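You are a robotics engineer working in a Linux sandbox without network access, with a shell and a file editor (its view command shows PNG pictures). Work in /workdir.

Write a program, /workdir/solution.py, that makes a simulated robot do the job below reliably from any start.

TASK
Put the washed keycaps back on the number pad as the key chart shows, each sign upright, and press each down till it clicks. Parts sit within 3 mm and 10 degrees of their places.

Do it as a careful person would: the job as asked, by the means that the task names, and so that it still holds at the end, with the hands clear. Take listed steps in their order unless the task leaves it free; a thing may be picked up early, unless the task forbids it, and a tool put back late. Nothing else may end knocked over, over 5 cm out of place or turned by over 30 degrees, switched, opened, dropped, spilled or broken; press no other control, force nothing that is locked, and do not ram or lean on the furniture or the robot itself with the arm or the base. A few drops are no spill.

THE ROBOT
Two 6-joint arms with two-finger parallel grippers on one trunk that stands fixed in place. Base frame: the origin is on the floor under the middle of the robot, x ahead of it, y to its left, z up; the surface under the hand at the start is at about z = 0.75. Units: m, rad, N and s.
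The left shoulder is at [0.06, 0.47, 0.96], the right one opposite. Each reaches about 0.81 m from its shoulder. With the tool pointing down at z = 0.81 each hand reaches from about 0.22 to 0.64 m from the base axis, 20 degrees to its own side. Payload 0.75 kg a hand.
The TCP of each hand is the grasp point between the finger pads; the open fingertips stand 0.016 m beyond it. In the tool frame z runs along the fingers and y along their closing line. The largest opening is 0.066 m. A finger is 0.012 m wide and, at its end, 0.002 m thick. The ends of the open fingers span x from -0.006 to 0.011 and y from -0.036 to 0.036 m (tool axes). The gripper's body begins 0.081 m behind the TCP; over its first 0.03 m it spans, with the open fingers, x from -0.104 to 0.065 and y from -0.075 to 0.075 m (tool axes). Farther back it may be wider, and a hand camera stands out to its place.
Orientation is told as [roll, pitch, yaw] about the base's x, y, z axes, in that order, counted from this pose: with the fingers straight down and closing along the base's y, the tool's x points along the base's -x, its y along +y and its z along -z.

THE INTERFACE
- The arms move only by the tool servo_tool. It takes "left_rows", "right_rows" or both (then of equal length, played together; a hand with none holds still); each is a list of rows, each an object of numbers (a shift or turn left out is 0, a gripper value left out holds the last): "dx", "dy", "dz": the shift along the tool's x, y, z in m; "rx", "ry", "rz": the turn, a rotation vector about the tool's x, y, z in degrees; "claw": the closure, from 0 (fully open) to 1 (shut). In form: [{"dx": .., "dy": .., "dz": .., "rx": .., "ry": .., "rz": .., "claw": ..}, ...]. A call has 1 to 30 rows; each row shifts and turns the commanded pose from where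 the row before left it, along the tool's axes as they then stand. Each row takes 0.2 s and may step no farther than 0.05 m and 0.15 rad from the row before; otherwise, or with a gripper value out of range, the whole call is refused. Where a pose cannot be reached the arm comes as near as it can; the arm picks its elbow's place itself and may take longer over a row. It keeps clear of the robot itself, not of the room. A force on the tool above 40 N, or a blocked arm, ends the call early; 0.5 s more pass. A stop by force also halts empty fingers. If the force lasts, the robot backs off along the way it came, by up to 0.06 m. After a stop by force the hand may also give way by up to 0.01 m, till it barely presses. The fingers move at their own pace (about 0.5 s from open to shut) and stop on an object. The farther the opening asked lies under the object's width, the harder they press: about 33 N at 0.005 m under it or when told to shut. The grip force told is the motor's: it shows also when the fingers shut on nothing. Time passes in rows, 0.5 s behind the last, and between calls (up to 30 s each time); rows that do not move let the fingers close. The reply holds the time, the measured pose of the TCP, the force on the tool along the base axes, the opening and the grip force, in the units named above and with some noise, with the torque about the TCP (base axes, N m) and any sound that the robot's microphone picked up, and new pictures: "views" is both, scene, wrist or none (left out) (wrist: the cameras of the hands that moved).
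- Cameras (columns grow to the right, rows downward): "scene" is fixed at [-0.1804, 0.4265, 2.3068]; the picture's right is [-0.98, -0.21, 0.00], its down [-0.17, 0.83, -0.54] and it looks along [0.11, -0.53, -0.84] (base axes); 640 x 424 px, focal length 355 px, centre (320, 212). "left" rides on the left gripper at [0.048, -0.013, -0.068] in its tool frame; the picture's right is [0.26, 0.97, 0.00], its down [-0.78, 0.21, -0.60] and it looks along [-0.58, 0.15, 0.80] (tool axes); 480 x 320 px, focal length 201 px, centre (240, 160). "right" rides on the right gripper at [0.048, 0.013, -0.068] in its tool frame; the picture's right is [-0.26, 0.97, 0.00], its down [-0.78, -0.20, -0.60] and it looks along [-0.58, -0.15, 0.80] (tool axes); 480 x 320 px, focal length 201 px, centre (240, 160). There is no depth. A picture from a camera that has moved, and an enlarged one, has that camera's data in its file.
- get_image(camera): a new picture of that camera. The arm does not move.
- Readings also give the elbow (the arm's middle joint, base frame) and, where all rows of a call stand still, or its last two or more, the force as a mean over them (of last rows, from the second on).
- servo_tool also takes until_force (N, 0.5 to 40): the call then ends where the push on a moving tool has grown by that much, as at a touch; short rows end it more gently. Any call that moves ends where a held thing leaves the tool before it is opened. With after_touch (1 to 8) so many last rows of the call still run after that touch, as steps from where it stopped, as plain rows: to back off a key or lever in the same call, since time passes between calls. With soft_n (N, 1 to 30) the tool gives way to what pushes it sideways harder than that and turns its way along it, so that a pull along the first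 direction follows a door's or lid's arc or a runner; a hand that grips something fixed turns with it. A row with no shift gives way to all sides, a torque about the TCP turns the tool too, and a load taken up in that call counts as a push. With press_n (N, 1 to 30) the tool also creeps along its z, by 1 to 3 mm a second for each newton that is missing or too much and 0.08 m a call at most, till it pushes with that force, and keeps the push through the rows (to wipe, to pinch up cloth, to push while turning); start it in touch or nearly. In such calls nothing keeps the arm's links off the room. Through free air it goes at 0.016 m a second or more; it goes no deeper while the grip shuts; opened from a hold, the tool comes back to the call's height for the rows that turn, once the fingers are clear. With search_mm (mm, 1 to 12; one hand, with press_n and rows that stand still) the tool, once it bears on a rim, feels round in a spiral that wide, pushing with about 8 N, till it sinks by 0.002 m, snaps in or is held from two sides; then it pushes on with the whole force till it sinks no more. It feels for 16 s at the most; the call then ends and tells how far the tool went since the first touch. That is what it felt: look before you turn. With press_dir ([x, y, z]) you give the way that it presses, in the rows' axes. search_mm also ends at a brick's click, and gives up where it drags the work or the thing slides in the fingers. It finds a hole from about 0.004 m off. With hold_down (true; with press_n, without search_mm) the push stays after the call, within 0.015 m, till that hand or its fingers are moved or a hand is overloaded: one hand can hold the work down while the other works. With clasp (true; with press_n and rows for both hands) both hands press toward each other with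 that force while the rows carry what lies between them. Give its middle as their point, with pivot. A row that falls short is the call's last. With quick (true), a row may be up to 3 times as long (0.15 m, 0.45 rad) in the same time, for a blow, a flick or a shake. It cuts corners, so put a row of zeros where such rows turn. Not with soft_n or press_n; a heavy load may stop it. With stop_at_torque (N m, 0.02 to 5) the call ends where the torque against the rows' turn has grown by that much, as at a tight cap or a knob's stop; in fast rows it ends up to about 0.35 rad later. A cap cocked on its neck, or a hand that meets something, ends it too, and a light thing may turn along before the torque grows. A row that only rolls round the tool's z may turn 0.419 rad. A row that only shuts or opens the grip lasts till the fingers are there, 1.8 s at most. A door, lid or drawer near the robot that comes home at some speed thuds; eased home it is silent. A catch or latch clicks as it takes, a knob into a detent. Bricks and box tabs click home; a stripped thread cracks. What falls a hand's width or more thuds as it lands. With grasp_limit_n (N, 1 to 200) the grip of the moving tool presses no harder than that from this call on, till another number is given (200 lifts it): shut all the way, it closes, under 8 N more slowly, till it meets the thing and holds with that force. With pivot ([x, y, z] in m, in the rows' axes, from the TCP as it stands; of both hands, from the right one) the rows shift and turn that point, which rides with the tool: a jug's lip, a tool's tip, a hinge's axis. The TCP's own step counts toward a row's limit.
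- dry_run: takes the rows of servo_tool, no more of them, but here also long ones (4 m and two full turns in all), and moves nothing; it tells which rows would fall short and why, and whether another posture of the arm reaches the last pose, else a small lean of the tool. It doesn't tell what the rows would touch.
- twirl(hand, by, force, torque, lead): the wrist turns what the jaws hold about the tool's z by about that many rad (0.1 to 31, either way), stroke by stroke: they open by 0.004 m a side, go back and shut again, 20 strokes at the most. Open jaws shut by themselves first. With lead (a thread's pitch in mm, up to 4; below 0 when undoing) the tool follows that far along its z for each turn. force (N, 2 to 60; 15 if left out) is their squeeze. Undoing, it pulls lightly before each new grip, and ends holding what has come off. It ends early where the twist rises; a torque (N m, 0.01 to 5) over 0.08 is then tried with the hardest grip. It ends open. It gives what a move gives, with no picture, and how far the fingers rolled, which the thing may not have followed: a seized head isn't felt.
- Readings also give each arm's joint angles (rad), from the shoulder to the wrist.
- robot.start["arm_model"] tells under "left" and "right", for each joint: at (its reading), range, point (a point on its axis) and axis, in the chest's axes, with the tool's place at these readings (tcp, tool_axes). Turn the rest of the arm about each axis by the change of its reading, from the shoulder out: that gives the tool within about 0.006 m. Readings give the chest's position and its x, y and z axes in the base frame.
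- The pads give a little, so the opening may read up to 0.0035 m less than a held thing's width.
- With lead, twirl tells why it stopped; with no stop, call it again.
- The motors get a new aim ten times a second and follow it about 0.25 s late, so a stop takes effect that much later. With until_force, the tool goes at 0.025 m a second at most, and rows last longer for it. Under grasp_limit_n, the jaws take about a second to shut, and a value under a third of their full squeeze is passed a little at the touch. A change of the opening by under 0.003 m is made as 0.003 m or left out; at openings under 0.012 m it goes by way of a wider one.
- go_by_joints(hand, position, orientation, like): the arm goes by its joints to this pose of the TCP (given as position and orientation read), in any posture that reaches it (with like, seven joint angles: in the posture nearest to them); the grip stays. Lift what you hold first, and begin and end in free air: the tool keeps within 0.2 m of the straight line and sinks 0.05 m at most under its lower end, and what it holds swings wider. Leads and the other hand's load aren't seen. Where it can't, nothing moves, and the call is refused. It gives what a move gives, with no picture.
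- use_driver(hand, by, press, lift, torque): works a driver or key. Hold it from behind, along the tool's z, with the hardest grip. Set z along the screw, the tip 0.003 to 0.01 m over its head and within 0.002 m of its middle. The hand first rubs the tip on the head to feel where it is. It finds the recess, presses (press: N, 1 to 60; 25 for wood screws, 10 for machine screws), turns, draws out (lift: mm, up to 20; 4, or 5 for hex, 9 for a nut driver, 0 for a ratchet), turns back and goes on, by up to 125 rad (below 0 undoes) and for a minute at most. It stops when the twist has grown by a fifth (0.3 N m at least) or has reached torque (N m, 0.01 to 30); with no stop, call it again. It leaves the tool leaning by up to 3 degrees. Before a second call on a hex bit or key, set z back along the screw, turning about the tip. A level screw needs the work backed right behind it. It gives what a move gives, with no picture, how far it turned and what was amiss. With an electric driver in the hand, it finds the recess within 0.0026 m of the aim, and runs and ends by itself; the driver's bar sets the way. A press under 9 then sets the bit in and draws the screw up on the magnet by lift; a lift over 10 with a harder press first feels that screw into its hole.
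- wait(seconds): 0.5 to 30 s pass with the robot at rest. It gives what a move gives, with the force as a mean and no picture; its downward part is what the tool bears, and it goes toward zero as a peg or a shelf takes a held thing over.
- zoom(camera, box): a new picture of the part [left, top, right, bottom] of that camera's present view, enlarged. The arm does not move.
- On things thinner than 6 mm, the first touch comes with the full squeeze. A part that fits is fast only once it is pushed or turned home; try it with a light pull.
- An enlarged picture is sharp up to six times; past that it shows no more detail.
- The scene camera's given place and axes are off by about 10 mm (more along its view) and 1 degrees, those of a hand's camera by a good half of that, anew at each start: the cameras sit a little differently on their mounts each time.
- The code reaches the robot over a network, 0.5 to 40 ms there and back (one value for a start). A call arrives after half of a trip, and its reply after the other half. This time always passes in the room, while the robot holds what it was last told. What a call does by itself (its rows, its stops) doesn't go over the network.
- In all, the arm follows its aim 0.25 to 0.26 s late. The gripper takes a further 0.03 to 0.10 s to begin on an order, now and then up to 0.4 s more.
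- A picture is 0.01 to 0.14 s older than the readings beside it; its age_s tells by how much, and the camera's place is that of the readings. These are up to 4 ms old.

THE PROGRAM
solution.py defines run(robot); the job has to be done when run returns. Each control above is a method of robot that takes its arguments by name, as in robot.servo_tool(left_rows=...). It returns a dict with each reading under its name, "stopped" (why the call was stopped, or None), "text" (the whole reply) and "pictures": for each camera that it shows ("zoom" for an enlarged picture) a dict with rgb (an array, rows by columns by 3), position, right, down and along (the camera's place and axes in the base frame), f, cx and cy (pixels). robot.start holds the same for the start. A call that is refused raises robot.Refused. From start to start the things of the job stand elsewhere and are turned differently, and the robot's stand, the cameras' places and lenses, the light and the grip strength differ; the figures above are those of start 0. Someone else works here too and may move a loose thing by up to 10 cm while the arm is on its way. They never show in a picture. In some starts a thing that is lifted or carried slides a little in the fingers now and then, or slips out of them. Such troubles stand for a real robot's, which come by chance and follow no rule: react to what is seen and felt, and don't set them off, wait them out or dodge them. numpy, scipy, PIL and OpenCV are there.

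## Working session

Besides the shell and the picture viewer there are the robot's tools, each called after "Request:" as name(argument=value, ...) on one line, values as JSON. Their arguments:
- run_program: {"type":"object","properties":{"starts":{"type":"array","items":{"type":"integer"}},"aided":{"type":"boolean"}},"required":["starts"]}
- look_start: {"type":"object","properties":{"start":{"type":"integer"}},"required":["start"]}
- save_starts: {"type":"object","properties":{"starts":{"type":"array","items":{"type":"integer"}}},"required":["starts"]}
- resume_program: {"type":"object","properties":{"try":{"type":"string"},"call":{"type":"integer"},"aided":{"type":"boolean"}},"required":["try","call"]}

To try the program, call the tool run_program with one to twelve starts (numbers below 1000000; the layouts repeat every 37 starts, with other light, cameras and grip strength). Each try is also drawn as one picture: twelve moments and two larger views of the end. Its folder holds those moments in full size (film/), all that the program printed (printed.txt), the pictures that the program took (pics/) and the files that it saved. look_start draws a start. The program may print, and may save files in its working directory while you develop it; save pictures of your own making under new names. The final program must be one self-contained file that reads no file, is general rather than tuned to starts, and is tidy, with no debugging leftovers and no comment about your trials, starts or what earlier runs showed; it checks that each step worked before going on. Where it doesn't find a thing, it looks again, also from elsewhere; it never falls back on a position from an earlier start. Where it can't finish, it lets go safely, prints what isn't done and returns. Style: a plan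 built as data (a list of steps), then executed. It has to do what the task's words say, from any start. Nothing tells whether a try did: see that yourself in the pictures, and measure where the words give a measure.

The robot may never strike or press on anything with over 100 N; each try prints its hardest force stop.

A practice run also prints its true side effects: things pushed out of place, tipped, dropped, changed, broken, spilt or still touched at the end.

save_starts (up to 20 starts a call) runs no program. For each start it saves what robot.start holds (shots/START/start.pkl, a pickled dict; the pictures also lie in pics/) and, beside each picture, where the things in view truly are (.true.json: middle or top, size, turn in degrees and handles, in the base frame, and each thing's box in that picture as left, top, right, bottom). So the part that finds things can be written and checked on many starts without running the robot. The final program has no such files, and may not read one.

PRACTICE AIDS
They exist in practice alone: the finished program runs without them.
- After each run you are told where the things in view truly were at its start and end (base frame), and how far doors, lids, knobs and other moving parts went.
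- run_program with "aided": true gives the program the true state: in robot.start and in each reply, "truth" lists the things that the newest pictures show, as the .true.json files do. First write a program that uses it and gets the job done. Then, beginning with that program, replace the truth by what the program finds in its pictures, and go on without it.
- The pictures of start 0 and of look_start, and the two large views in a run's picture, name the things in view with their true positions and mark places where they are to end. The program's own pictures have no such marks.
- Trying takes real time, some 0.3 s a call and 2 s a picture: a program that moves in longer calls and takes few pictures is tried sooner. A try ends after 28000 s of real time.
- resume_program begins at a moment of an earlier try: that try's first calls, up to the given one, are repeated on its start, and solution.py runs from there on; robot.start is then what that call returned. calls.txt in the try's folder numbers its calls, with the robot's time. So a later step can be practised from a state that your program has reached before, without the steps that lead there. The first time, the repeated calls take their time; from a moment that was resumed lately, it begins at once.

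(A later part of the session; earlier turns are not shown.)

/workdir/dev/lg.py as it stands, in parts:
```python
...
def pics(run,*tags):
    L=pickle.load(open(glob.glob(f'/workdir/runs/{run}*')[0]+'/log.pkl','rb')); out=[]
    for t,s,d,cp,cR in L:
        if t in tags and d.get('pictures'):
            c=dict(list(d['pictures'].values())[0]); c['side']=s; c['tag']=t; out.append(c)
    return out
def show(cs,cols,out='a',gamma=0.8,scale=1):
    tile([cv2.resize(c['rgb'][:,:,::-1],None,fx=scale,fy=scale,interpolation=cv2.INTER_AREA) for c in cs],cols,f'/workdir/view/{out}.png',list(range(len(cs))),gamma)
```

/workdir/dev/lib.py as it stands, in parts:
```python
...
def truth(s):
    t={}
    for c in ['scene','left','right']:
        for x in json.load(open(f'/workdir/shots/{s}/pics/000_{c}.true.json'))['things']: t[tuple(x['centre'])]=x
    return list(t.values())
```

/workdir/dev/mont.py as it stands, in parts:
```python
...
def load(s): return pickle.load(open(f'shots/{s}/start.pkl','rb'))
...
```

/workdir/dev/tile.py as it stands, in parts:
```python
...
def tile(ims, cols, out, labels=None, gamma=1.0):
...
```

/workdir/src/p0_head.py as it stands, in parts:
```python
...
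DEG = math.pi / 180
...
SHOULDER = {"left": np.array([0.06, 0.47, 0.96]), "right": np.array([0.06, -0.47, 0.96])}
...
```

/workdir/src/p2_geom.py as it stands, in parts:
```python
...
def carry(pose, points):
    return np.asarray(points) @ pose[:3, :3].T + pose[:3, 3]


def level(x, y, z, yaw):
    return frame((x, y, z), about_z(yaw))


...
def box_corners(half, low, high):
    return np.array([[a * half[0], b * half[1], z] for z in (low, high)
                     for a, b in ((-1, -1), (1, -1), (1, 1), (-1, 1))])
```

```bash
cd /workdir; cat src/p3_vision.py src/p4_arm.py; wc src/*
```

```text
# ---------------------------------------------------------------- pictures

class Picture:
    """A picture with its camera's pose in the base frame."""

    def __init__(self, data, pose):
        self.rgb = np.asarray(data["rgb"], np.float32)
        self.grey = self.rgb.mean(axis=2)
        self.size = np.array(self.grey.shape[::-1])
        self.focal = data["f"]
        self.centre = np.array([data["cx"], data["cy"]]) - 0.5
        self.pose = pose

    def project(self, points):
        local = carry(inverse(self.pose), points)
        return local[..., :2] / np.maximum(local[..., 2:], 1e-3) * self.focal + self.centre

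    def shows(self, points, margin=0):
        pixels = self.project(points)
        return np.all((pixels >= margin) & (pixels <= self.size - 1 - margin), axis=-1)

    def rays(self, pixels):
        flat = (np.asarray(pixels, float) - self.centre) / self.focal
        return np.concatenate([flat, np.ones_like(flat[..., :1])], axis=-1) @ self.pose[:3, :3].T

    def at_height(self, pixels, z):
        rays = self.rays(pixels)
        return self.pose[:3, 3] + rays * (z - self.pose[2, 3]) / np.minimum(rays[..., 2:], -1e-3)

    def pixel_size(self, point):
        return max(float((point - self.pose[:3, 3]) @ self.pose[:3, 2]), 1e-3) / self.focal

    def area_of(self, corners):
        return cv2.contourArea(cv2.convexHull(self.project(corners).astype(np.float32)))

    def flatten(self, pose, half, step, image=None):
        """The square of the pose's xy plane around its origin as seen from straight above; rows follow y."""
        count = round(half / step)
        local = inverse(self.pose) @ pose @ frame((-count * step, -count * step, 0))
        lens = np.array([[self.focal, 0, self.centre[0]], [0, self.focal, self.centre[1]], [0, 0, 1]])
        warp = lens @ (local[:3, [0, 1, 3]] * (step, step, 1))
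        return cv2.warpPerspective(self.grey if image is None else image, warp, (2 * count + 1,) * 2,
                                   flags=cv2.INTER_LINEAR | cv2.WARP_INVERSE_MAP)

    def colours(self):
        """How orange and how blue each pixel is, beyond the colour cast of the grey things."""
        red, green, blue = cv2.split(cv2.GaussianBlur(self.rgb, (0, 0), 0.6))
        warm, cold = (red - green) / (red + green + 20), (blue - red) / (blue + red + 20)
        plain = (np.abs(warm) < 0.12) & (cold < 0.1) & (green > 35) & (red < 245)
        if plain.sum() < 300:
            return warm, cold
        return warm - np.median(warm[plain]), cold - np.median(cold[plain])


def blobs(mask):
    """The pieces of a mask: their labels, and for each its label, box, area and middle."""
    count, labels, stats, middles = cv2.connectedComponentsWithStats(mask.astype(np.uint8))
    return labels, [(i, stats[i, :4], stats[i, 4], middles[i]) for i in range(1, count)]


def correlation(a, b):
    a, b = a - a.mean(), b - b.mean()
    return float((a * b).sum() / max(math.sqrt((a * a).sum() * (b * b).sum()), 1e-9))


# ---------------------------------------------------------------- signs

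FACE = 9.6 * MM
UNDERLINE = "-71.9,-85 71.9,-85 71.9,-73.8 -71.9,-73.8"


@functools.lru_cache(maxsize=None)
def fine_face(sign):
    outlines = [np.array([corner.split(",") for corner in outline.split()], float)
                for outline in SIGNS[sign].split("|") + [UNDERLINE]]
    face = np.ones((1001, 1001), np.uint8)
    cv2.fillPoly(face, [np.round(outline * 4 + 500).astype(np.int32) for outline in outlines], 0)
    return cv2.GaussianBlur(face.astype(np.float32), (0, 0), 2)[::4, ::4]


@functools.lru_cache(maxsize=1024)
def face_of(sign, step, blur):
    """The top of a cap as `Picture.flatten` gives it; step and blur are in tenths of a millimetre."""
    count = round(FACE / (step * MM / 10))
    picks = 125 + step * np.arange(-count, count + 1)
    return cv2.GaussianBlur(fine_face(sign), (0, 0), blur)[np.ix_(picks, picks)]


def camera_blur(picture, pose):
    return int(np.clip(round(0.7 * picture.pixel_size(pose[:3, 3]) / (MM / 10)), 1, 12))


def fit_sign(picture, sign, guess, tilt_slack=2 * DEG, blurs=(4, 2, 1)):
    """Refine a cap's pose till its sign lies on the picture; gives the pose and the likeness (up to 1)."""
    step = 0.2 * MM
    face = face_of(sign, 2, camera_blur(picture, guess))
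    ticks = (np.arange(len(face)) - len(face) // 2) * step
    x, y = (grid[::2, ::2].ravel() for grid in np.meshgrid(ticks, ticks))
    firmness = np.diag(1 / np.array([0.03, 0.03, 0.03, tilt_slack, tilt_slack, 1]) ** 2)
    pose = guess
    for blur in blurs:
        wanted = cv2.GaussianBlur(face, (0, 0), blur)[::2, ::2].ravel()
        weights = np.ones_like(wanted)
        for _ in range(6):
            patch = cv2.GaussianBlur(picture.flatten(pose, FACE, step), (0, 0), blur)
            along_y, along_x = (slope[::2, ::2].ravel() for slope in np.gradient(patch, step))
            seen = patch[::2, ::2].ravel()
            for _ in range(2):
                contrast, ink = np.polyfit(wanted, seen, 1, w=np.sqrt(weights))
                if contrast < 8:
                    return guess, 0.0
                errors = (seen - ink) / contrast - wanted
                weights = 1 / (1 + (errors / 0.2) ** 2) ** 2
            eye = inverse(pose) @ picture.pose[:, 3]
            along_z = (along_x * (x - eye[0]) + along_y * (y - eye[1])) / eye[2]
            slopes = np.column_stack([along_x, along_y, along_z, along_z * y, -along_z * x,
                                      along_y * x - along_x * y]) / contrast
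            drift = inverse(guess) @ pose
            drift = np.concatenate([drift[:3, 3], turn_of(drift[:3, :3])])
            weighted = slopes.T * weights * 4
            change = -np.linalg.solve(weighted @ slopes + firmness, weighted @ errors + firmness @ drift)
            pose = pose @ nudge(change)
            if length(change[:3]) < 0.02 * MM and length(change[3:]) < 0.1 * DEG:
                break
    return pose, correlation(picture.flatten(pose, FACE, step), face)


def match_sign(picture, sign, guess, reach):
    """Slide a sign over the picture within the guess's plane; gives the best pose and its likeness."""
    step = 0.4 * MM
    face = face_of(sign, 4, max(camera_blur(picture, guess), 2))
    scores = cv2.matchTemplate(picture.flatten(guess, FACE + reach, step), face, cv2.TM_CCOEFF_NORMED)
    row, column = np.unravel_index(np.argmax(scores[1:-1, 1:-1]), np.array(scores.shape) - 2)
    shift = []
    for index, (a, b, c) in ((column, scores[row + 1, column:column + 3]), (row, scores[row:row + 3, column + 1])):
        between = np.clip((a - c) / min(2 * (a - 2 * b + c), -1e-6), -1, 1)
        shift.append((index + 1 + between - len(scores) // 2) * step)
    return guess @ frame((*shift, 0)), float(scores[row + 1, column + 1])


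def read_sign(picture, point, reach, signs=tuple(SIGNS)):
    """Read the sign on a level cap whose top lies near the point; gives the sign and the cap's pose, or None."""
    step = 0.8 * MM
    soft = cv2.GaussianBlur(picture.grey, (0, 0), max(0.6 * MM / picture.pixel_size(point), 0.3))
    trials = []
    for yaw in np.arange(0, 360, 8) * DEG:
        plane = level(*point, yaw)
        patch = picture.flatten(plane, FACE + reach, step, soft)
        for sign in signs:
            scores = cv2.matchTemplate(patch, face_of(sign, 8, 7), cv2.TM_CCOEFF_NORMED)
            _, score, _, place = cv2.minMaxLoc(scores)
            trials.append((score, sign, plane, (np.array(place) - len(scores) // 2) * step))
    starts = {}
    for score, sign, plane, shift in sorted(trials, key=lambda trial: -trial[0]):
        if len(starts) < 5 and score > 0.45:
            starts.setdefault(sign, plane @ frame((*shift, 0)))
    fits = sorted(((*fit_sign(picture, sign, start), sign) for sign, start in starts.items()), key=lambda fit: -fit[1])
    if not fits or fits[0][1] < 0.87:
        return None
    pose, score, sign = fits[0]
    rivals = [other for place, other, _ in fits[1:] if length(place[:3, 3] - pose[:3, 3]) < 10 * MM]
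    return None if rivals and 1 - rivals[0] < 1.4 * (1 - score) else (sign, pose)


# ---------------------------------------------------------------- the pad

def stem_marks(picture):
    """The middles of the orange patches that are as large as a whole stem."""
    marks = []
    for _, box, area, middle in blobs((picture.colours[0] > 0.12) & (picture.grey > 12))[1]:
        if area >= 5 and min(box[:2]) > 0 and np.all(box[:2] + box[2:] < picture.size):
            stem = picture.at_height(middle, PAD_Z) + box_corners((2.8 * MM,) * 2, -3.2 * MM, 3.6 * MM)
            if 0.6 < area / max(picture.area_of(stem), 1e-6) < 1.7:
                marks.append(middle)
    return np.array(marks).reshape(-1, 2)


def solve_pose(picture, points, pixels, guess, tilt_slack, shift_slack=0.02):
    """The pose near the guess that puts the points on the pixels."""
    slack = np.array([shift_slack] * 3 + [tilt_slack] * 2 + [10 * DEG])

    def errors(step):
        return np.concatenate([(picture.project(carry(guess @ nudge(step), points)) - pixels).ravel(),
                               0.3 * step / slack])

    step = least_squares(errors, np.zeros(6), x_scale=[MM] * 3 + [DEG] * 3, loss="soft_l1", f_scale=0.5).x
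    return guess @ nudge(step)


def seat_of(pad, cell):
    return pad @ frame(STEMS[cell] + UP * SEATED_TOP)


def fit_pad(picture, guess, seated, tilt_slack=2 * DEG):
    """Refine the pad's pose from its bare stems and the signs of its seated caps (cell: sign).

    Gives the pose and the cells that bear it out, or None.
    """
    marks = stem_marks(picture)
    bare = [cell for cell in range(len(CELLS)) if cell not in seated]
    pad, used = guess, []
    for reach in (13 * MM, 4 * MM, 2 * MM):
        found = {}
        for cell, sign in seated.items():
            if picture.shows(carry(seat_of(pad, cell), box_corners((FACE, FACE), 0, 0))).all():
                pose, score = match_sign(picture, sign, seat_of(pad, cell), reach)
                if score > 0.8:
                    found[cell] = picture.project(pose[:3, 3])
        for cell in bare if len(marks) else ():
            stem = carry(pad, STEMS[cell])
            gaps = np.linalg.norm(picture.at_height(marks, stem[2]) - stem, axis=1)
            if gaps.min() < reach:
                found[cell] = marks[gaps.argmin()]
        if len(found) < 2:
            return None
        cells, pixels = list(found), np.array(list(found.values()))
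        points = STEMS[cells] + np.outer([cell in seated for cell in cells], UP * SEATED_TOP)
        start = pad
        pad = solve_pose(picture, points, pixels, guess, tilt_slack)
        gaps = np.linalg.norm(picture.project(carry(pad, points)) - pixels, axis=1)
        used = [cell for cell, gap in zip(cells, gaps) if gap < 1.5]
    return (pad, used) if len(used) >= 2 else None


def find_bare_pad(picture):
    """The pad's pose from the pattern of its stems alone, or None."""
    spots = picture.at_height(stem_marks(picture), PAD_Z)[:, :2] @ (1, 1j)
    stems = STEMS[:, :2] @ (1, 1j)
    pairs = [(a, b) for a, b in itertools.permutations(stems, 2) if abs(abs(a - b) - 2 * PITCH) < MM]
    best, most = None, 0
    for p, q in itertools.combinations(spots, 2):
        for a, b in pairs if abs(abs(p - q) - 2 * PITCH) < 10 * MM else ():
            spin = (q - p) / (b - a)
            gaps = np.abs((p + (stems - a) * spin)[:, None] - spots).min(axis=1)
            score = np.clip(1 - (gaps / (11 * MM)) ** 2, 0, 1).sum()
            if score > most:
                origin = p - a * spin
                best, most = level(origin.real, origin.imag, PAD_Z, np.angle(spin)), score
    fit = None if best is None else fit_pad(picture, best, {}, 5 * DEG)
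    return fit[0] if fit and len(fit[1]) >= 14 else None


# ---------------------------------------------------------------- an arm

class Arm:
    """One arm with its hand camera. Poses are where the hand truly is, as far as the camera has shown it."""

    def __init__(self, robot, side):
        self.robot, self.side = robot, side
        self.bias = np.zeros(6)  # the true joint angles less the read ones
        # Friction leaves each joint this far off its aim, after it has turned up and after it has turned down.
        self.lag = np.array([[-3, -11, -9, -4, -4, -5], [3, 30, 8, 4, 8, 5]]) / 1000
        self.take(robot.start)
        self.aim = self.read_pose
        self.drawn_mount = inverse(self.read_pose) @ self.camera_pose(robot.start["pictures"][side])
        self.mount = self.drawn_mount

    @staticmethod
    def camera_pose(data):
        axes = np.array([data["right"], data["down"], data["along"]]).T
        return frame(data["position"], Rotation.from_matrix(axes).as_matrix())

    def take(self, reply):
        self.reply = reply
        rotation = Rotation.from_euler("xyz", reply[f"{self.side}_orientation"]).as_matrix() @ TOOL_DOWN
        self.read_pose = frame(reply[f"{self.side}_position"], rotation)
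        self.read_joints = joints_for(self.side, self.read_pose)
        self.opening = reply[f"{self.side}_gripper_width"]

    @property
    def pose(self):
        return tool_pose(self.side, self.read_joints + self.bias)

    def picture_from(self, data):
        joints = joints_for(self.side, self.camera_pose(data) @ inverse(self.drawn_mount))
        tool = tool_pose(self.side, joints + self.bias)
        picture = Picture(data, tool @ self.mount)
        picture.tool, picture.joints = tool, joints
        return picture

    def look(self, point=None, zoom=1):
        """A new picture: the whole view, or the part around a point, enlarged."""
        if point is None:
            return self.picture_from(self.robot.get_image(camera=self.side)["pictures"][self.side])
        whole = Picture(self.robot.start["pictures"][self.side], self.pose @ self.mount)
        half = np.round(whole.size / zoom / 2)
        middle = np.clip(np.round(whole.project(point)), half, whole.size - half)
        box = [int(edge) for edge in (*(middle - half), *(middle + half))]
        return self.picture_from(self.robot.zoom(camera=self.side, box=box)["pictures"]["zoom"])

    def servo(self, rows, **options):
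        """Play rows; tells whether they all ran."""
        self.take(self.robot.servo_tool(**{f"{self.side}_rows": rows}, **options))
        whole = not self.reply["stopped"] and "short by" not in self.reply["text"]
        if not whole:
            self.aim = self.read_pose
        return whole

    def play(self, aims, opening=None, **options):
        """Lead the motors' aim through these joint angles; tells whether it got through."""
        rows, poses, pose = [], [], self.aim
        for joints in aims:
            goal = tool_pose(self.side, joints)
            shift, spin = goal[:3, 3] - pose[:3, 3], turn_of(pose[:3, :3].T @ goal[:3, :3])
            count = max(1, math.ceil(length(shift) / 0.048), math.ceil(length(spin) / 0.145))
            for _ in range(count):
                step = np.concatenate([pose[:3, :3].T @ shift, spin]) / count
                values = (*step[:3], *np.degrees(step[3:]))
                rows.append(dict(zip(("dx", "dy", "dz", "rx", "ry", "rz"), map(float, values))))
                pose = pose @ nudge(step)
                poses.append(pose)
        if opening is not None:
            rows[0]["claw"] = float(1 - opening / FULL_OPENING)
        for first in range(0, len(rows), 30):
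            self.aim = poses[first:first + 30][-1]
            if not self.servo(rows[first:first + 30], **options):
                return False
        return True

    def move(self, goal, stride=0.03, opening=None, **options):
        """Move straight to a pose, aiming each joint beyond its place by what friction will hold it back."""
        start, first = self.pose, self.read_joints
        last = joints_for(self.side, goal) - self.bias
        count = max(1, math.ceil(length(goal[:3, 3] - start[:3, 3]) / stride),
                    math.ceil(np.abs(last - first).max() / 0.12))
        slack = first - joints_for(self.side, self.aim)
        way, anchor, aims = np.zeros(6), first, []
        for share in np.arange(1, count + 1) / count:
            joints = first + share * (last - first)
            straight = frame(start[:3, 3] + share * (goal[:3, 3] - start[:3, 3]),
                             tool_pose(self.side, joints + self.bias)[:3, :3])
            if stretch(self.side, straight) < 0.6:
                joints = joints + wrap(joints_for(self.side, straight) - self.bias - joints)
            turning = np.abs(joints - anchor) > 0.0012
            way = np.where(turning, np.sign(joints - anchor), way)
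            anchor = np.where(turning, joints, anchor)
            slack = np.where(way > 0, self.lag[0], np.where(way < 0, self.lag[1], slack))
            aims += [joints - slack] if aims else [first - slack, joints - slack]
        if not self.play(aims + aims[-1:], opening, **options):
            return False
        found = np.clip(self.read_joints - aims[-1], -0.06, 0.06)
        for row, turned in enumerate((way > 0, way < 0)):
            self.lag[row] += 0.6 * turned * (found - self.lag[row])
        return True

    def grip(self, opening, **options):
        self.servo([{"claw": float(1 - opening / FULL_OPENING)}], **options)

    def rest(self, seconds=0.5):
        self.take(self.robot.wait(seconds=seconds))

    def fingertip_shift(self):
        """By how much the open fingertips lie off their drawn place as the camera sees them, or None."""
        picture = self.look(carry(self.pose, (5 * MM, 0, FINGERTIP)), 2)
        picture.pose = self.drawn_mount
        step, half = 0.1 * MM, 17 * MM
        ticks = np.arange(-170, 171) * step
        x, y = np.meshgrid(ticks, ticks)
        corners = np.array([[4.8 * MM, hand * self.opening / 2, FINGERTIP] for hand in (-1, 1)])
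        seen = []
        for corner, hand in zip(corners, (-1, 1)):
            patch = cv2.GaussianBlur(picture.flatten(frame(corner), half, step, picture.rgb[..., 2]), (0, 0), 1.5)
            dark, bright = np.percentile(patch[x < -8 * MM], 10), np.median(patch[hand * y - x < -18 * MM])
            labels, pieces = blobs(patch < (dark + bright) / 2 + 0.08 * (bright - dark))
            if not pieces or bright - dark < 30:
                return None
            finger = labels == max(pieces, key=lambda piece: piece[2])[0]
            tip = np.argmax(np.where(finger, x - hand * y, -1))
            seen.append(corner + (x.flat[tip], y.flat[tip], 0))
        pixels = picture.project(seen)
        fit = least_squares(lambda shift: (picture.project(corners + shift) - pixels).ravel(), np.zeros(3), x_scale=MM)
        return fit.x if np.abs(fit.fun).max() < 2.5 and length(fit.x) < 20 * MM else None

    def learn_bias(self, pictures, pads):
        """Set the joints' bias so that the pad, as these pictures found it, lies level on the board."""
        sights = [(picture.joints, inverse(picture.tool) @ pad) for picture, pad in zip(pictures, pads)]

        def errors(bias):
            poses = [tool_pose(self.side, joints + bias) @ pad for joints, pad in sights]
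            return np.concatenate([bias / (2 * DEG)] + [(*pose[:2, 2] / (0.3 * DEG), (pose[2, 3] - PAD_Z) / MM)
                                                        for pose in poses])

        self.bias = least_squares(errors, self.bias).x

   33   234  1326 src/p0_head.py
   48   621  4158 src/p1_signs.py
   96   398  3003 src/p2_geom.py
  243  1526 11825 src/p3_vision.py
  143   844  7599 src/p4_arm.py
  563  3623 27911 total
```

```bash
cd /workdir; cat dev/xcommon.py dev/x4.py dev/lib.py dev/lg.py dev/build.sh dev/a4.py; head -c 1500 src/p1_signs.py
```

```text
import pickle
np.set_printoptions(precision=2, suppress=True, linewidth=170)
LOG=[]
class Spy:
    def __init__(s,r): s._r=r; s.start=r.start; s.Refused=r.Refused; s.tag=''
    def __getattr__(s,n):
        def f(**k):
            d=getattr(s._r,n)(**k); LOG.append((s.tag,n,d,k,None)); return d
        return f
def dump(): pickle.dump(LOG,open('log.pkl','wb'))
def dpose(A,B):
    D=inverse(A)@B; return np.round(np.r_[D[:3,3]*1e3,turn_of(D[:3,:3])/DEG],1)
def down(x,y,z,yaw=0): return frame((x,y,z),about_z(yaw)@TOOL_DOWN)
def extra(d):
    skip=('clock','left_','right_','chest','right joints','left joints')
    return ' | '.join(l for l in d['text'].split('\n') if not l.startswith(skip))
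def say(a,tag):
    print(tag,'z',round(a.pose[2,3]*1e3,1),'F',a.reply[a.side+'_ft_force'],'w',round(a.opening*1e3,1),'e',np.round(1e3*(a.read_joints-joints_for(a.side,a.aim))),extra(a.reply))
def calibrate(a,spots):
    P=[];Q=[];S=[]
    for x,y,z,yaw in spots:
        a.move(down(x,y,z,yaw)); s=a.fingertip_shift(); p=a.look(); q=find_bare_pad(p)
        print('tips',None if s is None else s*1e3,'pad',q is not None)
        if s is not None: S.append(s)
        if q is not None: P.append(p);Q.append(q)
    sh=frame(-np.median(S,0)); a.mount=sh@a.drawn_mount
    Q=[p.tool@sh@inverse(p.tool)@q for p,q in zip(P,Q)]
    a.learn_bias(P,Q); print('bias',a.bias/DEG)
    pads=[tool_pose(a.side,p.joints+a.bias)@inverse(p.tool)@q for p,q in zip(P,Q)]
    for q in pads: print('pad',q[:3,3]*1e3,q[:2,2]/DEG,yaw_of(q)/DEG)
    return pads[-1]
def grip_on(cap,k,depth=.008,tilt=0):
    return cap@frame((0,0,-depth),about_z(k*math.pi/2)@TOOL_DOWN@about_y(tilt))@frame((0,0,-FINGERTIP))
def run(robot):
  robot=Spy(robot)
  try:
    a=Arm(robot,'right'); b=Arm(robot,'left')
    b.move(down(.3,.4,1.0))
    pad=calibrate(a,[(.38,-.2,.92,.6),(.45,-.14,.87,.4),(.42,-.08,.9,0)])
    seated={}
    for xy,cell,mode in [((.449,-.227),16,0),((.495,-.299),11,1),((.384,-.294),14,2)]:
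        robot.tag='read'
        az=math.atan2(xy[1]+.47,xy[0]-.06)
        a.move(down(*xy,.86,az),opening=.066); a.move(down(*xy,.83,az))
        pt=np.array([*xy,.772]); sign,cap=read_sign(a.look(pt,2.5),pt,.02); print(sign,cap[:3,3]*1e3,yaw_of(cap)/DEG)
        ks=[k for k in range(4) if sign not in LONG_CAPS or k%2==1]
        k=min(ks,key=lambda k:max(abs(joints_for('right',grip_on(c,k))[5]) for c in (cap,seat_of(pad,cell))))
        robot.tag='pick'
        for h in (.03,.013):
            g=grip_on(level(*cap[:3,3],yaw_of(cap)),k); a.move(raised(g,h),opening=.04); print(' err',dpose(raised(g,h),a.pose))
            p=a.look(cap[:3,3],3); cap,_=match_sign(p,sign,cap,.01); cap,s=fit_sign(p,sign,level(*cap[:3,3],yaw_of(cap)),1*DEG); print(' cap',cap[:3,3]*1e3,round(s,3))
        g=grip_on(level(*cap[:3,3],yaw_of(cap)),k); a.move(g,stride=.006); print(' err',dpose(g,a.pose))
        a.grip(0); say(a,'shut'); a.look(cap[:3,3],3)
        a.move(raised(a.pose,.05)); robot.tag='held'
        held=inverse(g)@cap; p=a.look((a.pose@held)[:3,3],3); c,_=match_sign(p,sign,p.tool@held,.006); c,s=fit_sign(p,sign,c,5*DEG)
        print(' held',dpose(inverse(grip_on(np.eye(4),k)),inverse(p.tool)@c),round(s,3)); held=inverse(p.tool)@c
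        robot.tag='hover'
        def goal(h): return pad@frame(STEMS[cell]+UP*(STEM_TOP+CAP_HEIGHT+h))@inverse(held)
        a.move(raised(goal(0),.04))
        for h in (.025,.012,.003,.003,.003):
            a.move(goal(h),stride=.01); p=a.look(); f=fit_pad(p,pad,seated,2*DEG)
            if f: pad=f[0]
            e=dpose(pad@frame(STEMS[cell]+UP*(STEM_TOP+CAP_HEIGHT)),p.tool@held)
            print(' hover',h,len(f[1]) if f else None,'pad',pad[:3,3]*1e3,'rel',e)
            if h<.005 and length(e[:2])<.8: break
        robot.tag='press'
        def state(tag):
            say(a,tag); p=a.look(); f=fit_pad(p,pad,{**seated},2*DEG); z=a.look((a.pose@held)[:3,3],3); c,s=fit_sign(z,sign,z.tool@held,5*DEG)
            if f: print('    rel',dpose(f[0]@frame(STEMS[cell]),c),round(s,2),'slip',dpose(held,inverse(z.tool)@c),'pad',f[0][:3,3]*1e3)
        if mode==0:
            for h in (0,-.004,-.008,-.013,-.02,-.03,-.04):
                u=joints_for('right',goal(h))-a.bias; sl=np.where(u>a.read_joints,a.lag[0],a.lag[1]) if h==0 else sl
                a.play([u-sl]*2); state(f'h{h}')
        elif mode==1:
            for n in (6,12,20,28):
                a.servo([{}]*6,press_n=n); state(f'press{n}')
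        else:
            a.servo([{}]*6,press_n=20,search_mm=4); state('search')
        robot.tag='release'
        a.grip(.027); say(a,'open')
        a.servo([{'dz':-.01}]*6); say(a,'up')
        u=a.read_pose; r=robot.go_by_joints(hand='right',position=[float(v) for v in u[:3,3]+[0,0,.01]],orientation=a.reply['right_orientation']); a.aim=raised(u,.01); a.take(r); say(a,'sync')
        a.move(down(.45,-.12,.85,.3),opening=.066); p=a.look(); f=fit_pad(p,pad,seated); pad=f[0]
        z=a.look(seat_of(pad,cell)[:3,3],4); c,s=match_sign(z,sign,seat_of(pad,cell),.01); c,s=fit_sign(z,sign,c,1*DEG); print('final',dpose(pad@frame(STEMS[cell]),c),round(s,3))
  finally: dump()
import glob,pickle,json,time,sys
sys.path.insert(0,'/workdir'); sys.path.insert(0,'/workdir/dev')
exec(''.join(open(f).read() for f in sorted(glob.glob('/workdir/src/p*.py'))))
from lg import pics,show
from tile import tile
np.set_printoptions(precision=4,suppress=True,linewidth=160)
def rawpic(c): return Picture(c,frame(c['position'],Rotation.from_matrix(np.array([c['right'],c['down'],c['along']]).T).as_matrix()))
def dpose(A,B):
    D=inverse(A)@B; return np.round(np.r_[D[:3,3]*1e3,turn_of(D[:3,:3])/DEG],2)
def truth(s):
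    t={}
    for c in ['scene','left','right']:
        for x in json.load(open(f'/workdir/shots/{s}/pics/000_{c}.true.json'))['things']: t[tuple(x['centre'])]=x
    return list(t.values())
import pickle,sys,glob,cv2,numpy as np
sys.path.insert(0,'/workdir/dev')
from tile import tile
def pics(run,*tags):
    L=pickle.load(open(glob.glob(f'/workdir/runs/{run}*')[0]+'/log.pkl','rb')); out=[]
    for t,s,d,cp,cR in L:
        if t in tags and d.get('pictures'):
            c=dict(list(d['pictures'].values())[0]); c['side']=s; c['tag']=t; out.append(c)
    return out
def show(cs,cols,out='a',gamma=0.8,scale=1):
    tile([cv2.resize(c['rgb'][:,:,::-1],None,fx=scale,fy=scale,interpolation=cv2.INTER_AREA) for c in cs],cols,f'/workdir/view/{out}.png',list(range(len(cs))),gamma)
#!/bin/bash
cd /workdir; cat src/p*.py "$@" > solution.py
from lib import *
def replay(run,side='right'):
    L=pickle.load(open(glob.glob(f'runs/{run}*')[0]+'/log.pkl','rb')); st=pickle.load(open(f"shots/{int(glob.glob(f'runs/{run}*')[0].split('start')[1])%37}/start.pkl",'rb'))
    rp=lambda d:frame(d[side+'_position'],Rotation.from_euler('xyz',d[side+'_orientation']).as_matrix()@TOOL_DOWN)
    aim=rp(st); out=[]
    for t,n,d,k,_ in L:
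        if n=='servo_tool' and side+'_rows' in k:
            for r in k[side+'_rows']: aim=aim@nudge(np.r_[[r.get(a,0) for a in('dx','dy','dz')],np.radians([r.get(a,0) for a in('rx','ry','rz')])])
            if d['stopped']: aim=rp(d)
            out.append((t,joints_for(side,aim),joints_for(side,rp(d)),d,k))
        if n=='go_by_joints': aim=frame(k['position'],Rotation.from_euler('xyz',k['orientation']).as_matrix()@TOOL_DOWN)
    return out
if __name__=='__main__':
  o=replay('007'); 
  for a,b in list(zip(o,o[1:]))[:21]+list(zip(o,o[1:]))[-19:-4]:
    print(f'{b[0]:6s}',f"{len(b[4]['right_rows']):2d}",' | '.join(f'{1e3*(b[1][j]-a[1][j]):4.0f} {1e3*(b[2][j]-a[2][j]):4.0f} {1e3*(b[2][j]-b[1][j]):3.0f}' for j in range(5)),np.round(b[2][[1,2,4]],2))
# Outlines of the signs on a cap's top, as "x,y" corners in tenths of a millimetre from its middle;
# "|" parts one outline from the next.
SIGNS = {
    "0": "-2,60 2,60 6,56 8,50 7,-22 2,-28 -3,-28 -8,-24 -9,-12 -8,54 | -9,81 -26,73 -30,66 -34,55 -34,-24 "
         "-32,-33 -24,-43 -12,-50 6,-50 21,-44 31,-30 33,-10 33,50 30,64 24,73 9,81",
    "1": "1,84 -10,72 -22,67 -24,50 -20,48 -10,54 -6,52 -7,-50 18,-51 20,83",
    "2": "14,80 6,82 -10,81 -21,76 -29,66 -34,43 -33,33 -31,31 -8,30 -7,32 -6,53 -1,58 4,58 7,56 10,47 8,30 "
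         "2,18 -20,-12 -30,-29 -32,-40 -32,-48 -30,-51 22,-52 34,-50 35,-31 34,-29 2,-29 0,-26 5,-15 28,16 "
         "35,38 36,50 31,66 24,75",
    "3": "-10,80 -23,75 -28,70 -34,57 -34,45 -32,44 -11,43 -5,58 2,58 5,56 8,50 7,41 1,34 -6,31 -7,13 -5,10 "
         "0,10 5,4 8,-8 7,-20 2,-29 -4,-30 -10,-21 -11,-3 -32,-3 -35,-5 -34,-28 -30,-38 -22,-47 -12,-51 6,-52 "
         "19,-46 26,-39 30,-30 32,-20 31,6 28,14 20,22 29,30 32,38 32,50 26,68 18,76 10,80",
    "4": "2,58 4,51 3,-7 1,-9 -13,-10 -15,-6 -1,55 | -10,82 -12,80 -37,-7 -38,-28 -30,-30 0,-28 3,-32 3,-50 "
         "27,-51 28,-31 36,-27 35,-10 30,-8 28,-4 28,82 26,83",
    "5": "-30,82 -32,80 -32,14 -30,12 -11,13 -6,22 -3,24 2,24 6,16 6,-22 0,-29 -4,-28 -8,-25 -10,-4 -34,-3 "
         "-36,-24 -34,-34 -28,-44 -16,-50 -2,-52 14,-50 24,-42 30,-29 34,-1 32,23 26,34 18,42 7,44 -1,43 -7,40 "
         "-8,41 -9,56 -2,60 29,60 30,80 22,82",
    "6": "-2,9 4,8 8,1 8,-18 6,-26 2,-28 -2,-28 -6,-25 -8,-18 -8
```

View /workdir/start0/pics/000_scene.png

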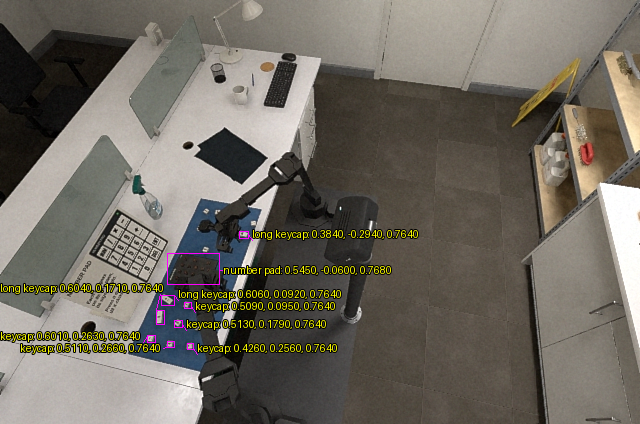

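```bash
cd /workdir; ls runs runs/007*; ls view; cat dev/tile.py; python3 -c "
import json;d=json.load(open('shots/0/pics/000_scene.true.json'));print(d.keys());print(d['things'][:3])"
```

```text
runs:
002_start1
004_start0
005_start0
005_start38
006_start0
007_start0

runs/007_start0:
calls.txt
film
film.png
log.pkl
pics
printed.txt
solution.py
a.png
b.png
m_left0.png
m_left1.png
m_right0.png
m_right1.png
m_scene0.png
m_scene1.png
import sys, cv2, numpy as np
def tile(ims, cols, out, labels=None, gamma=1.0):
    h=max(i.shape[0] for i in ims); w=max(i.shape[1] for i in ims)
    rows=(len(ims)+cols-1)//cols
    M=np.zeros((rows*h,cols*w,3),np.uint8)
    for k,i in enumerate(ims):
        if i.ndim==2: i=np.dstack([i]*3)
        if gamma!=1: i=(255*(i/255.)**gamma).astype(np.uint8)
        i=np.ascontiguousarray(i)
        if labels: cv2.putText(i,str(labels[k]),(3,14),0,0.45,(0,255,255),1)
        M[k//cols*h:k//cols*h+i.shape[0],k%cols*w:k%cols*w+i.shape[1]]=i
    cv2.imwrite(out,M)
if __name__=='__main__':
    out=sys.argv[1]; cols=int(sys.argv[2]); fs=sys.argv[3:]
    tile([cv2.imread(f) for f in fs],cols,out,[f.split('/')[-1] for f in fs],0.75)
dict_keys(['time_s', 'things'])
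[{'name': 'number pad', 'centre': [0.545, -0.06, 0.768], 'size': [0.15, 0.196, 0.025], 'yaw': -90.0, 'tilt': 0, 'foot_top_z': [0.756, 0.781], 'box': [167, 253, 219, 284]}, {'name': 'keycap', 'centre': [0.422, 0.178, 0.764], 'size': [0.022, 0.022, 0.016], 'yaw': -92.0, 'tilt': 0, 'foot_top_z': [0.756, 0.772]}, {'name': 'keycap', 'centre': [0.602, -0.281, 0.764], 'size': [0.022, 0.022, 0.016], 'yaw': -84.0, 'tilt': 0, 'foot_top_z': [0.756, 0.772]}]
```

```bash
cd /workdir; cat > dev/lay.py <<'E'
from lib import *
def draw(things,extra=None,S=300):
    im=np.full((int(.55*S),int(1.0*S),3),255,np.uint8)
    P=lambda p:(int((0.5-p[1])*S),int((0.72-p[0])*S))
    for sd in SHOULDER.values():
        for r,c in((.555,(0,160,0)),(.66,(0,0,255))): cv2.circle(im,P(sd),int(r*S),c,1)
    for t in things:
        if t['name'] not in('number pad','keycap','long keycap'): continue
        c=carry(level(*t['centre'],t['yaw']*DEG),box_corners(np.array(t['size'][:2])/2,0,0)[:4])
        cv2.polylines(im,[np.array([P(p) for p in c])],True,(0,0,0),1)
        if t['name']=='number pad':
            x=t['centre'][0]-.04; cv2.rectangle(im,P((x+.17,.4)),P((x-.17,-.4)),(255,128,0),1)
    return im
if __name__=='__main__':
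    tile([draw(truth(s)) for s in range(37)],5,'view/a.png',None)
    print(sorted({t['name'] for s in range(37) for t in truth(s)}))
    for s in range(37):
        p=[t for t in truth(s) if t['name']=='number pad'][0]; print(s,p['centre'][:2],p['yaw'],end=' | ')
E
python3 dev/lay.py
```

```text
['blue parts board', 'key chart', 'keycap', 'long keycap', 'number pad']
0 [0.545, -0.06] -90.0 | 1 [0.545, -0.06] -90.0 | 2 [0.495, -0.01] -90.0 | 3 [0.545, 0.09] -90.0 | 4 [0.499, -0.021] 78.0 | 5 [0.495, -0.01] -90.0 | 6 [0.545, -0.06] -90.0 | 7 [0.545, -0.01] -90.0 | 8 [0.395, 0.04] -90.0 | 9 [0.495, -0.06] -90.0 | 10 [0.495, -0.11] -90.0 | 11 [0.395, -0.01] -90.0 | 12 [0.445, 0.04] -90.0 | 13 [0.545, 0.04] -90.0 | 14 [0.51, -0.016] -125.0 | 15 [0.495, -0.01] -90.0 | 16 [0.495, 0.04] -90.0 | 17 [0.445, -0.06] -90.0 | 18 [0.445, -0.06] -90.0 | 19 [0.545, 0.09] -90.0 | 20 [0.511, -0.02] 65.0 | 21 [0.445, -0.01] -90.0 | 22 [0.445, 0.09] -90.0 | 23 [0.435, -0.061] -89.0 | 24 [0.56, 0.097] 73.0 | 25 [0.532, 0.042] -89.0 | 26 [0.495, -0.01] -90.0 | 27 [0.495, -0.01] -90.0 | 28 [0.495, -0.06] -90.0 | 29 [0.545, 0.04] -90.0 | 30 [0.495, -0.11] -90.0 | 31 [0.495, 0.04] -90.0 | 32 [0.45, 0.089] -90.0 | 33 [0.495, -0.01] -90.0 | 34 [0.445, 0.04] -90.0 | 35 [0.545, 0.04] -90.0 | 36 [0.537, -0.013] -89.0 | 
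```

View /workdir/view/a.png

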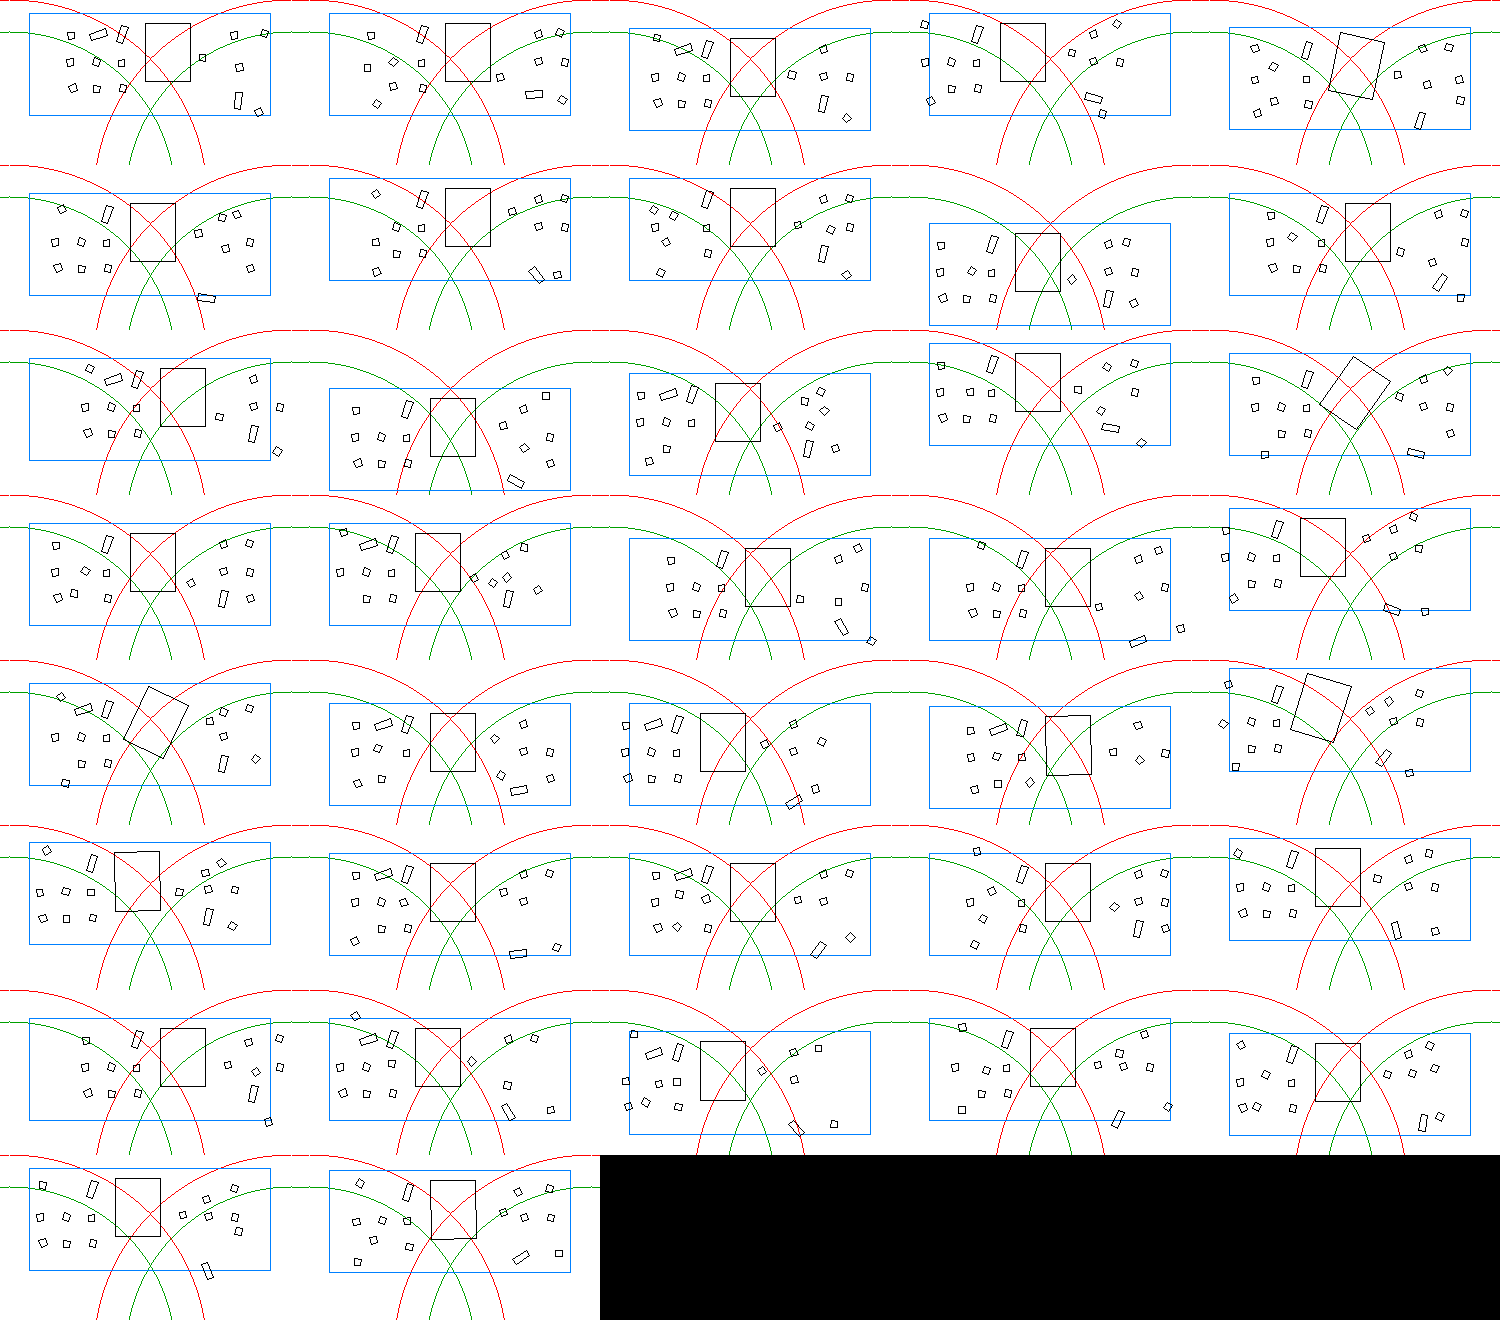

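```bash
cd /workdir; cat > dev/t3.py <<'E'
from lib import *
for s in range(37):
    T=truth(s); p=[t for t in T if t['name']=='number pad'][0]
    for t in T:
        if t['name'] in('blue parts board','key chart'): print(s,p['centre'][:2],t['name'][:5],t['centre'],t['size'],t['yaw'])
for s in (8,11,15):
  print(s,[(t['name'][0],t['centre'][:2],t['yaw']) for t in truth(s)])
E
python3 dev/t3.py; cat runs/007_start0/calls.txt | sed -n 20,50p | cut -c1-200
```

```text
23 [0.435, -0.061] blue  [0.395, -0.061, 0.753] [0.8, 0.34, 0.006] -89.0
23 [0.435, -0.061] key c [0.71, 0.001, 0.883] [0.42, 0.193, 0.265] -84.0
8 [('n', [0.395, 0.04], -90.0), ('k', [0.272, 0.278], -92.0), ('k', [0.456, -0.195], -70.0), ('k', [0.276, 0.356], -70.0), ('k', [0.451, 0.363], -85.0), ('k', [0.359, 0.195], -89.0), ('k', [0.338, -0.073], -47.0), ('k', [0.275, 0.19], -100.0), ('l', [0.456, 0.192], -108.0), ('k', [0.361, 0.366], -82.0), ('k', [0.366, 0.26], -124.0), ('k', [0.361, -0.284], -99.0), ('k', [0.259, -0.279], -156.0), ('k', [0.462, -0.255], -104.0), ('k', [0.365, -0.195], -75.0), ('l', [0.273, -0.194], -104.0)]
11 [('n', [0.395, -0.01], -90.0), ('k', [0.272, 0.228], -92.0), ('k', [0.456, -0.245], -70.0), ('k', [0.276, 0.306], -70.0), ('k', [0.451, 0.313], -85.0), ('k', [0.359, 0.145], -89.0), ('k', [0.401, -0.177], 105.0), ('k', [0.275, 0.14], -100.0), ('l', [0.456, 0.142], -108.0), ('k', [0.361, 0.316], -82.0), ('k', [0.363, 0.229], -110.0), ('k', [0.361, -0.334], -99.0), ('k', [0.275, -0.335], -76.0), ('k', [0.5, -0.32], -177.0), ('k', [0.326, -0.248], 129.0), ('l', [0.216, -0.22], -29.0)]
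15 [('n', [0.495, -0.01], -90.0), ('k', [0.392, 0.253], -96.0), ('k', [0.556, -0.245], -70.0), ('k', [0.377, 0.306], -70.0), ('k', [0.551, 0.313], -86.0), ('k', [0.459, 0.145], -89.0), ('k', [0.426, -0.138], -145.0), ('k', [0.375, 0.14], -100.0), ('l', [0.556, 0.142], -108.0), ('k', [0.461, 0.316], -82.0), ('k', [0.467, 0.215], 145.0), ('k', [0.461, -0.334], -99.0), ('k', [0.375, -0.335], -76.0), ('k', [0.558, -0.332], -106.0), ('k', [0.465, -0.246], -75.0), ('l', [0.373, -0.244], -104.0)]
20 19.7 s zoom
21 21.1 s servo_tool
22 21.1 s zoom
23 25.0 s servo_tool
24 26.5 s servo_tool
25 26.5 s get_image
26 27.9 s servo_tool
27 27.9 s get_image
28 29.0 s servo_tool
29 29.1 s get_image
30 30.2 s servo_tool
31 30.2 s get_image
32 31.4 s servo_tool
33 31.4 s get_image
34 32.3 s servo_tool
35 32.3 s get_image
36 32.4 s zoom
37 33.3 s servo_tool
38 33.3 s get_image
39 33.4 s zoom
40 34.3 s servo_tool
41 34.3 s get_image
42 34.3 s zoom
43 35.3 s servo_tool
44 35.3 s get_image
45 35.3 s zoom
46 36.3 s servo_tool
47 36.3 s get_image
48 36.3 s zoom
49 37.2 s servo_tool
50 37.3 s get_image
```

```bash
cd /workdir; cat > dev/t3.py <<'E'
from lib import *
cs=pics('007','held','hover','pick')
print([(c['tag'],round(c['f'])) for c in cs])
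h=[c for c in cs if c['tag']=='held']; v=[c for c in cs if c['tag']=='hover']; p=[c for c in cs if c['tag']=='pick']
show(h+[v[0],v[4],p[1]],3)
E
python3 dev/t3.py
```

```text
[('pick', 604), ('pick', 604), ('pick', 604), ('held', 604), ('hover', 201), ('hover', 201), ('hover', 201), ('hover', 201), ('hover', 201), ('pick', 604), ('pick', 604), ('pick', 604), ('held', 604), ('hover', 201), ('hover', 201), ('hover', 201), ('hover', 201), ('hover', 201), ('pick', 604), ('pick', 604), ('pick', 604), ('held', 604), ('hover', 201), ('hover', 201), ('hover', 201), ('hover', 201), ('hover', 201)]
```

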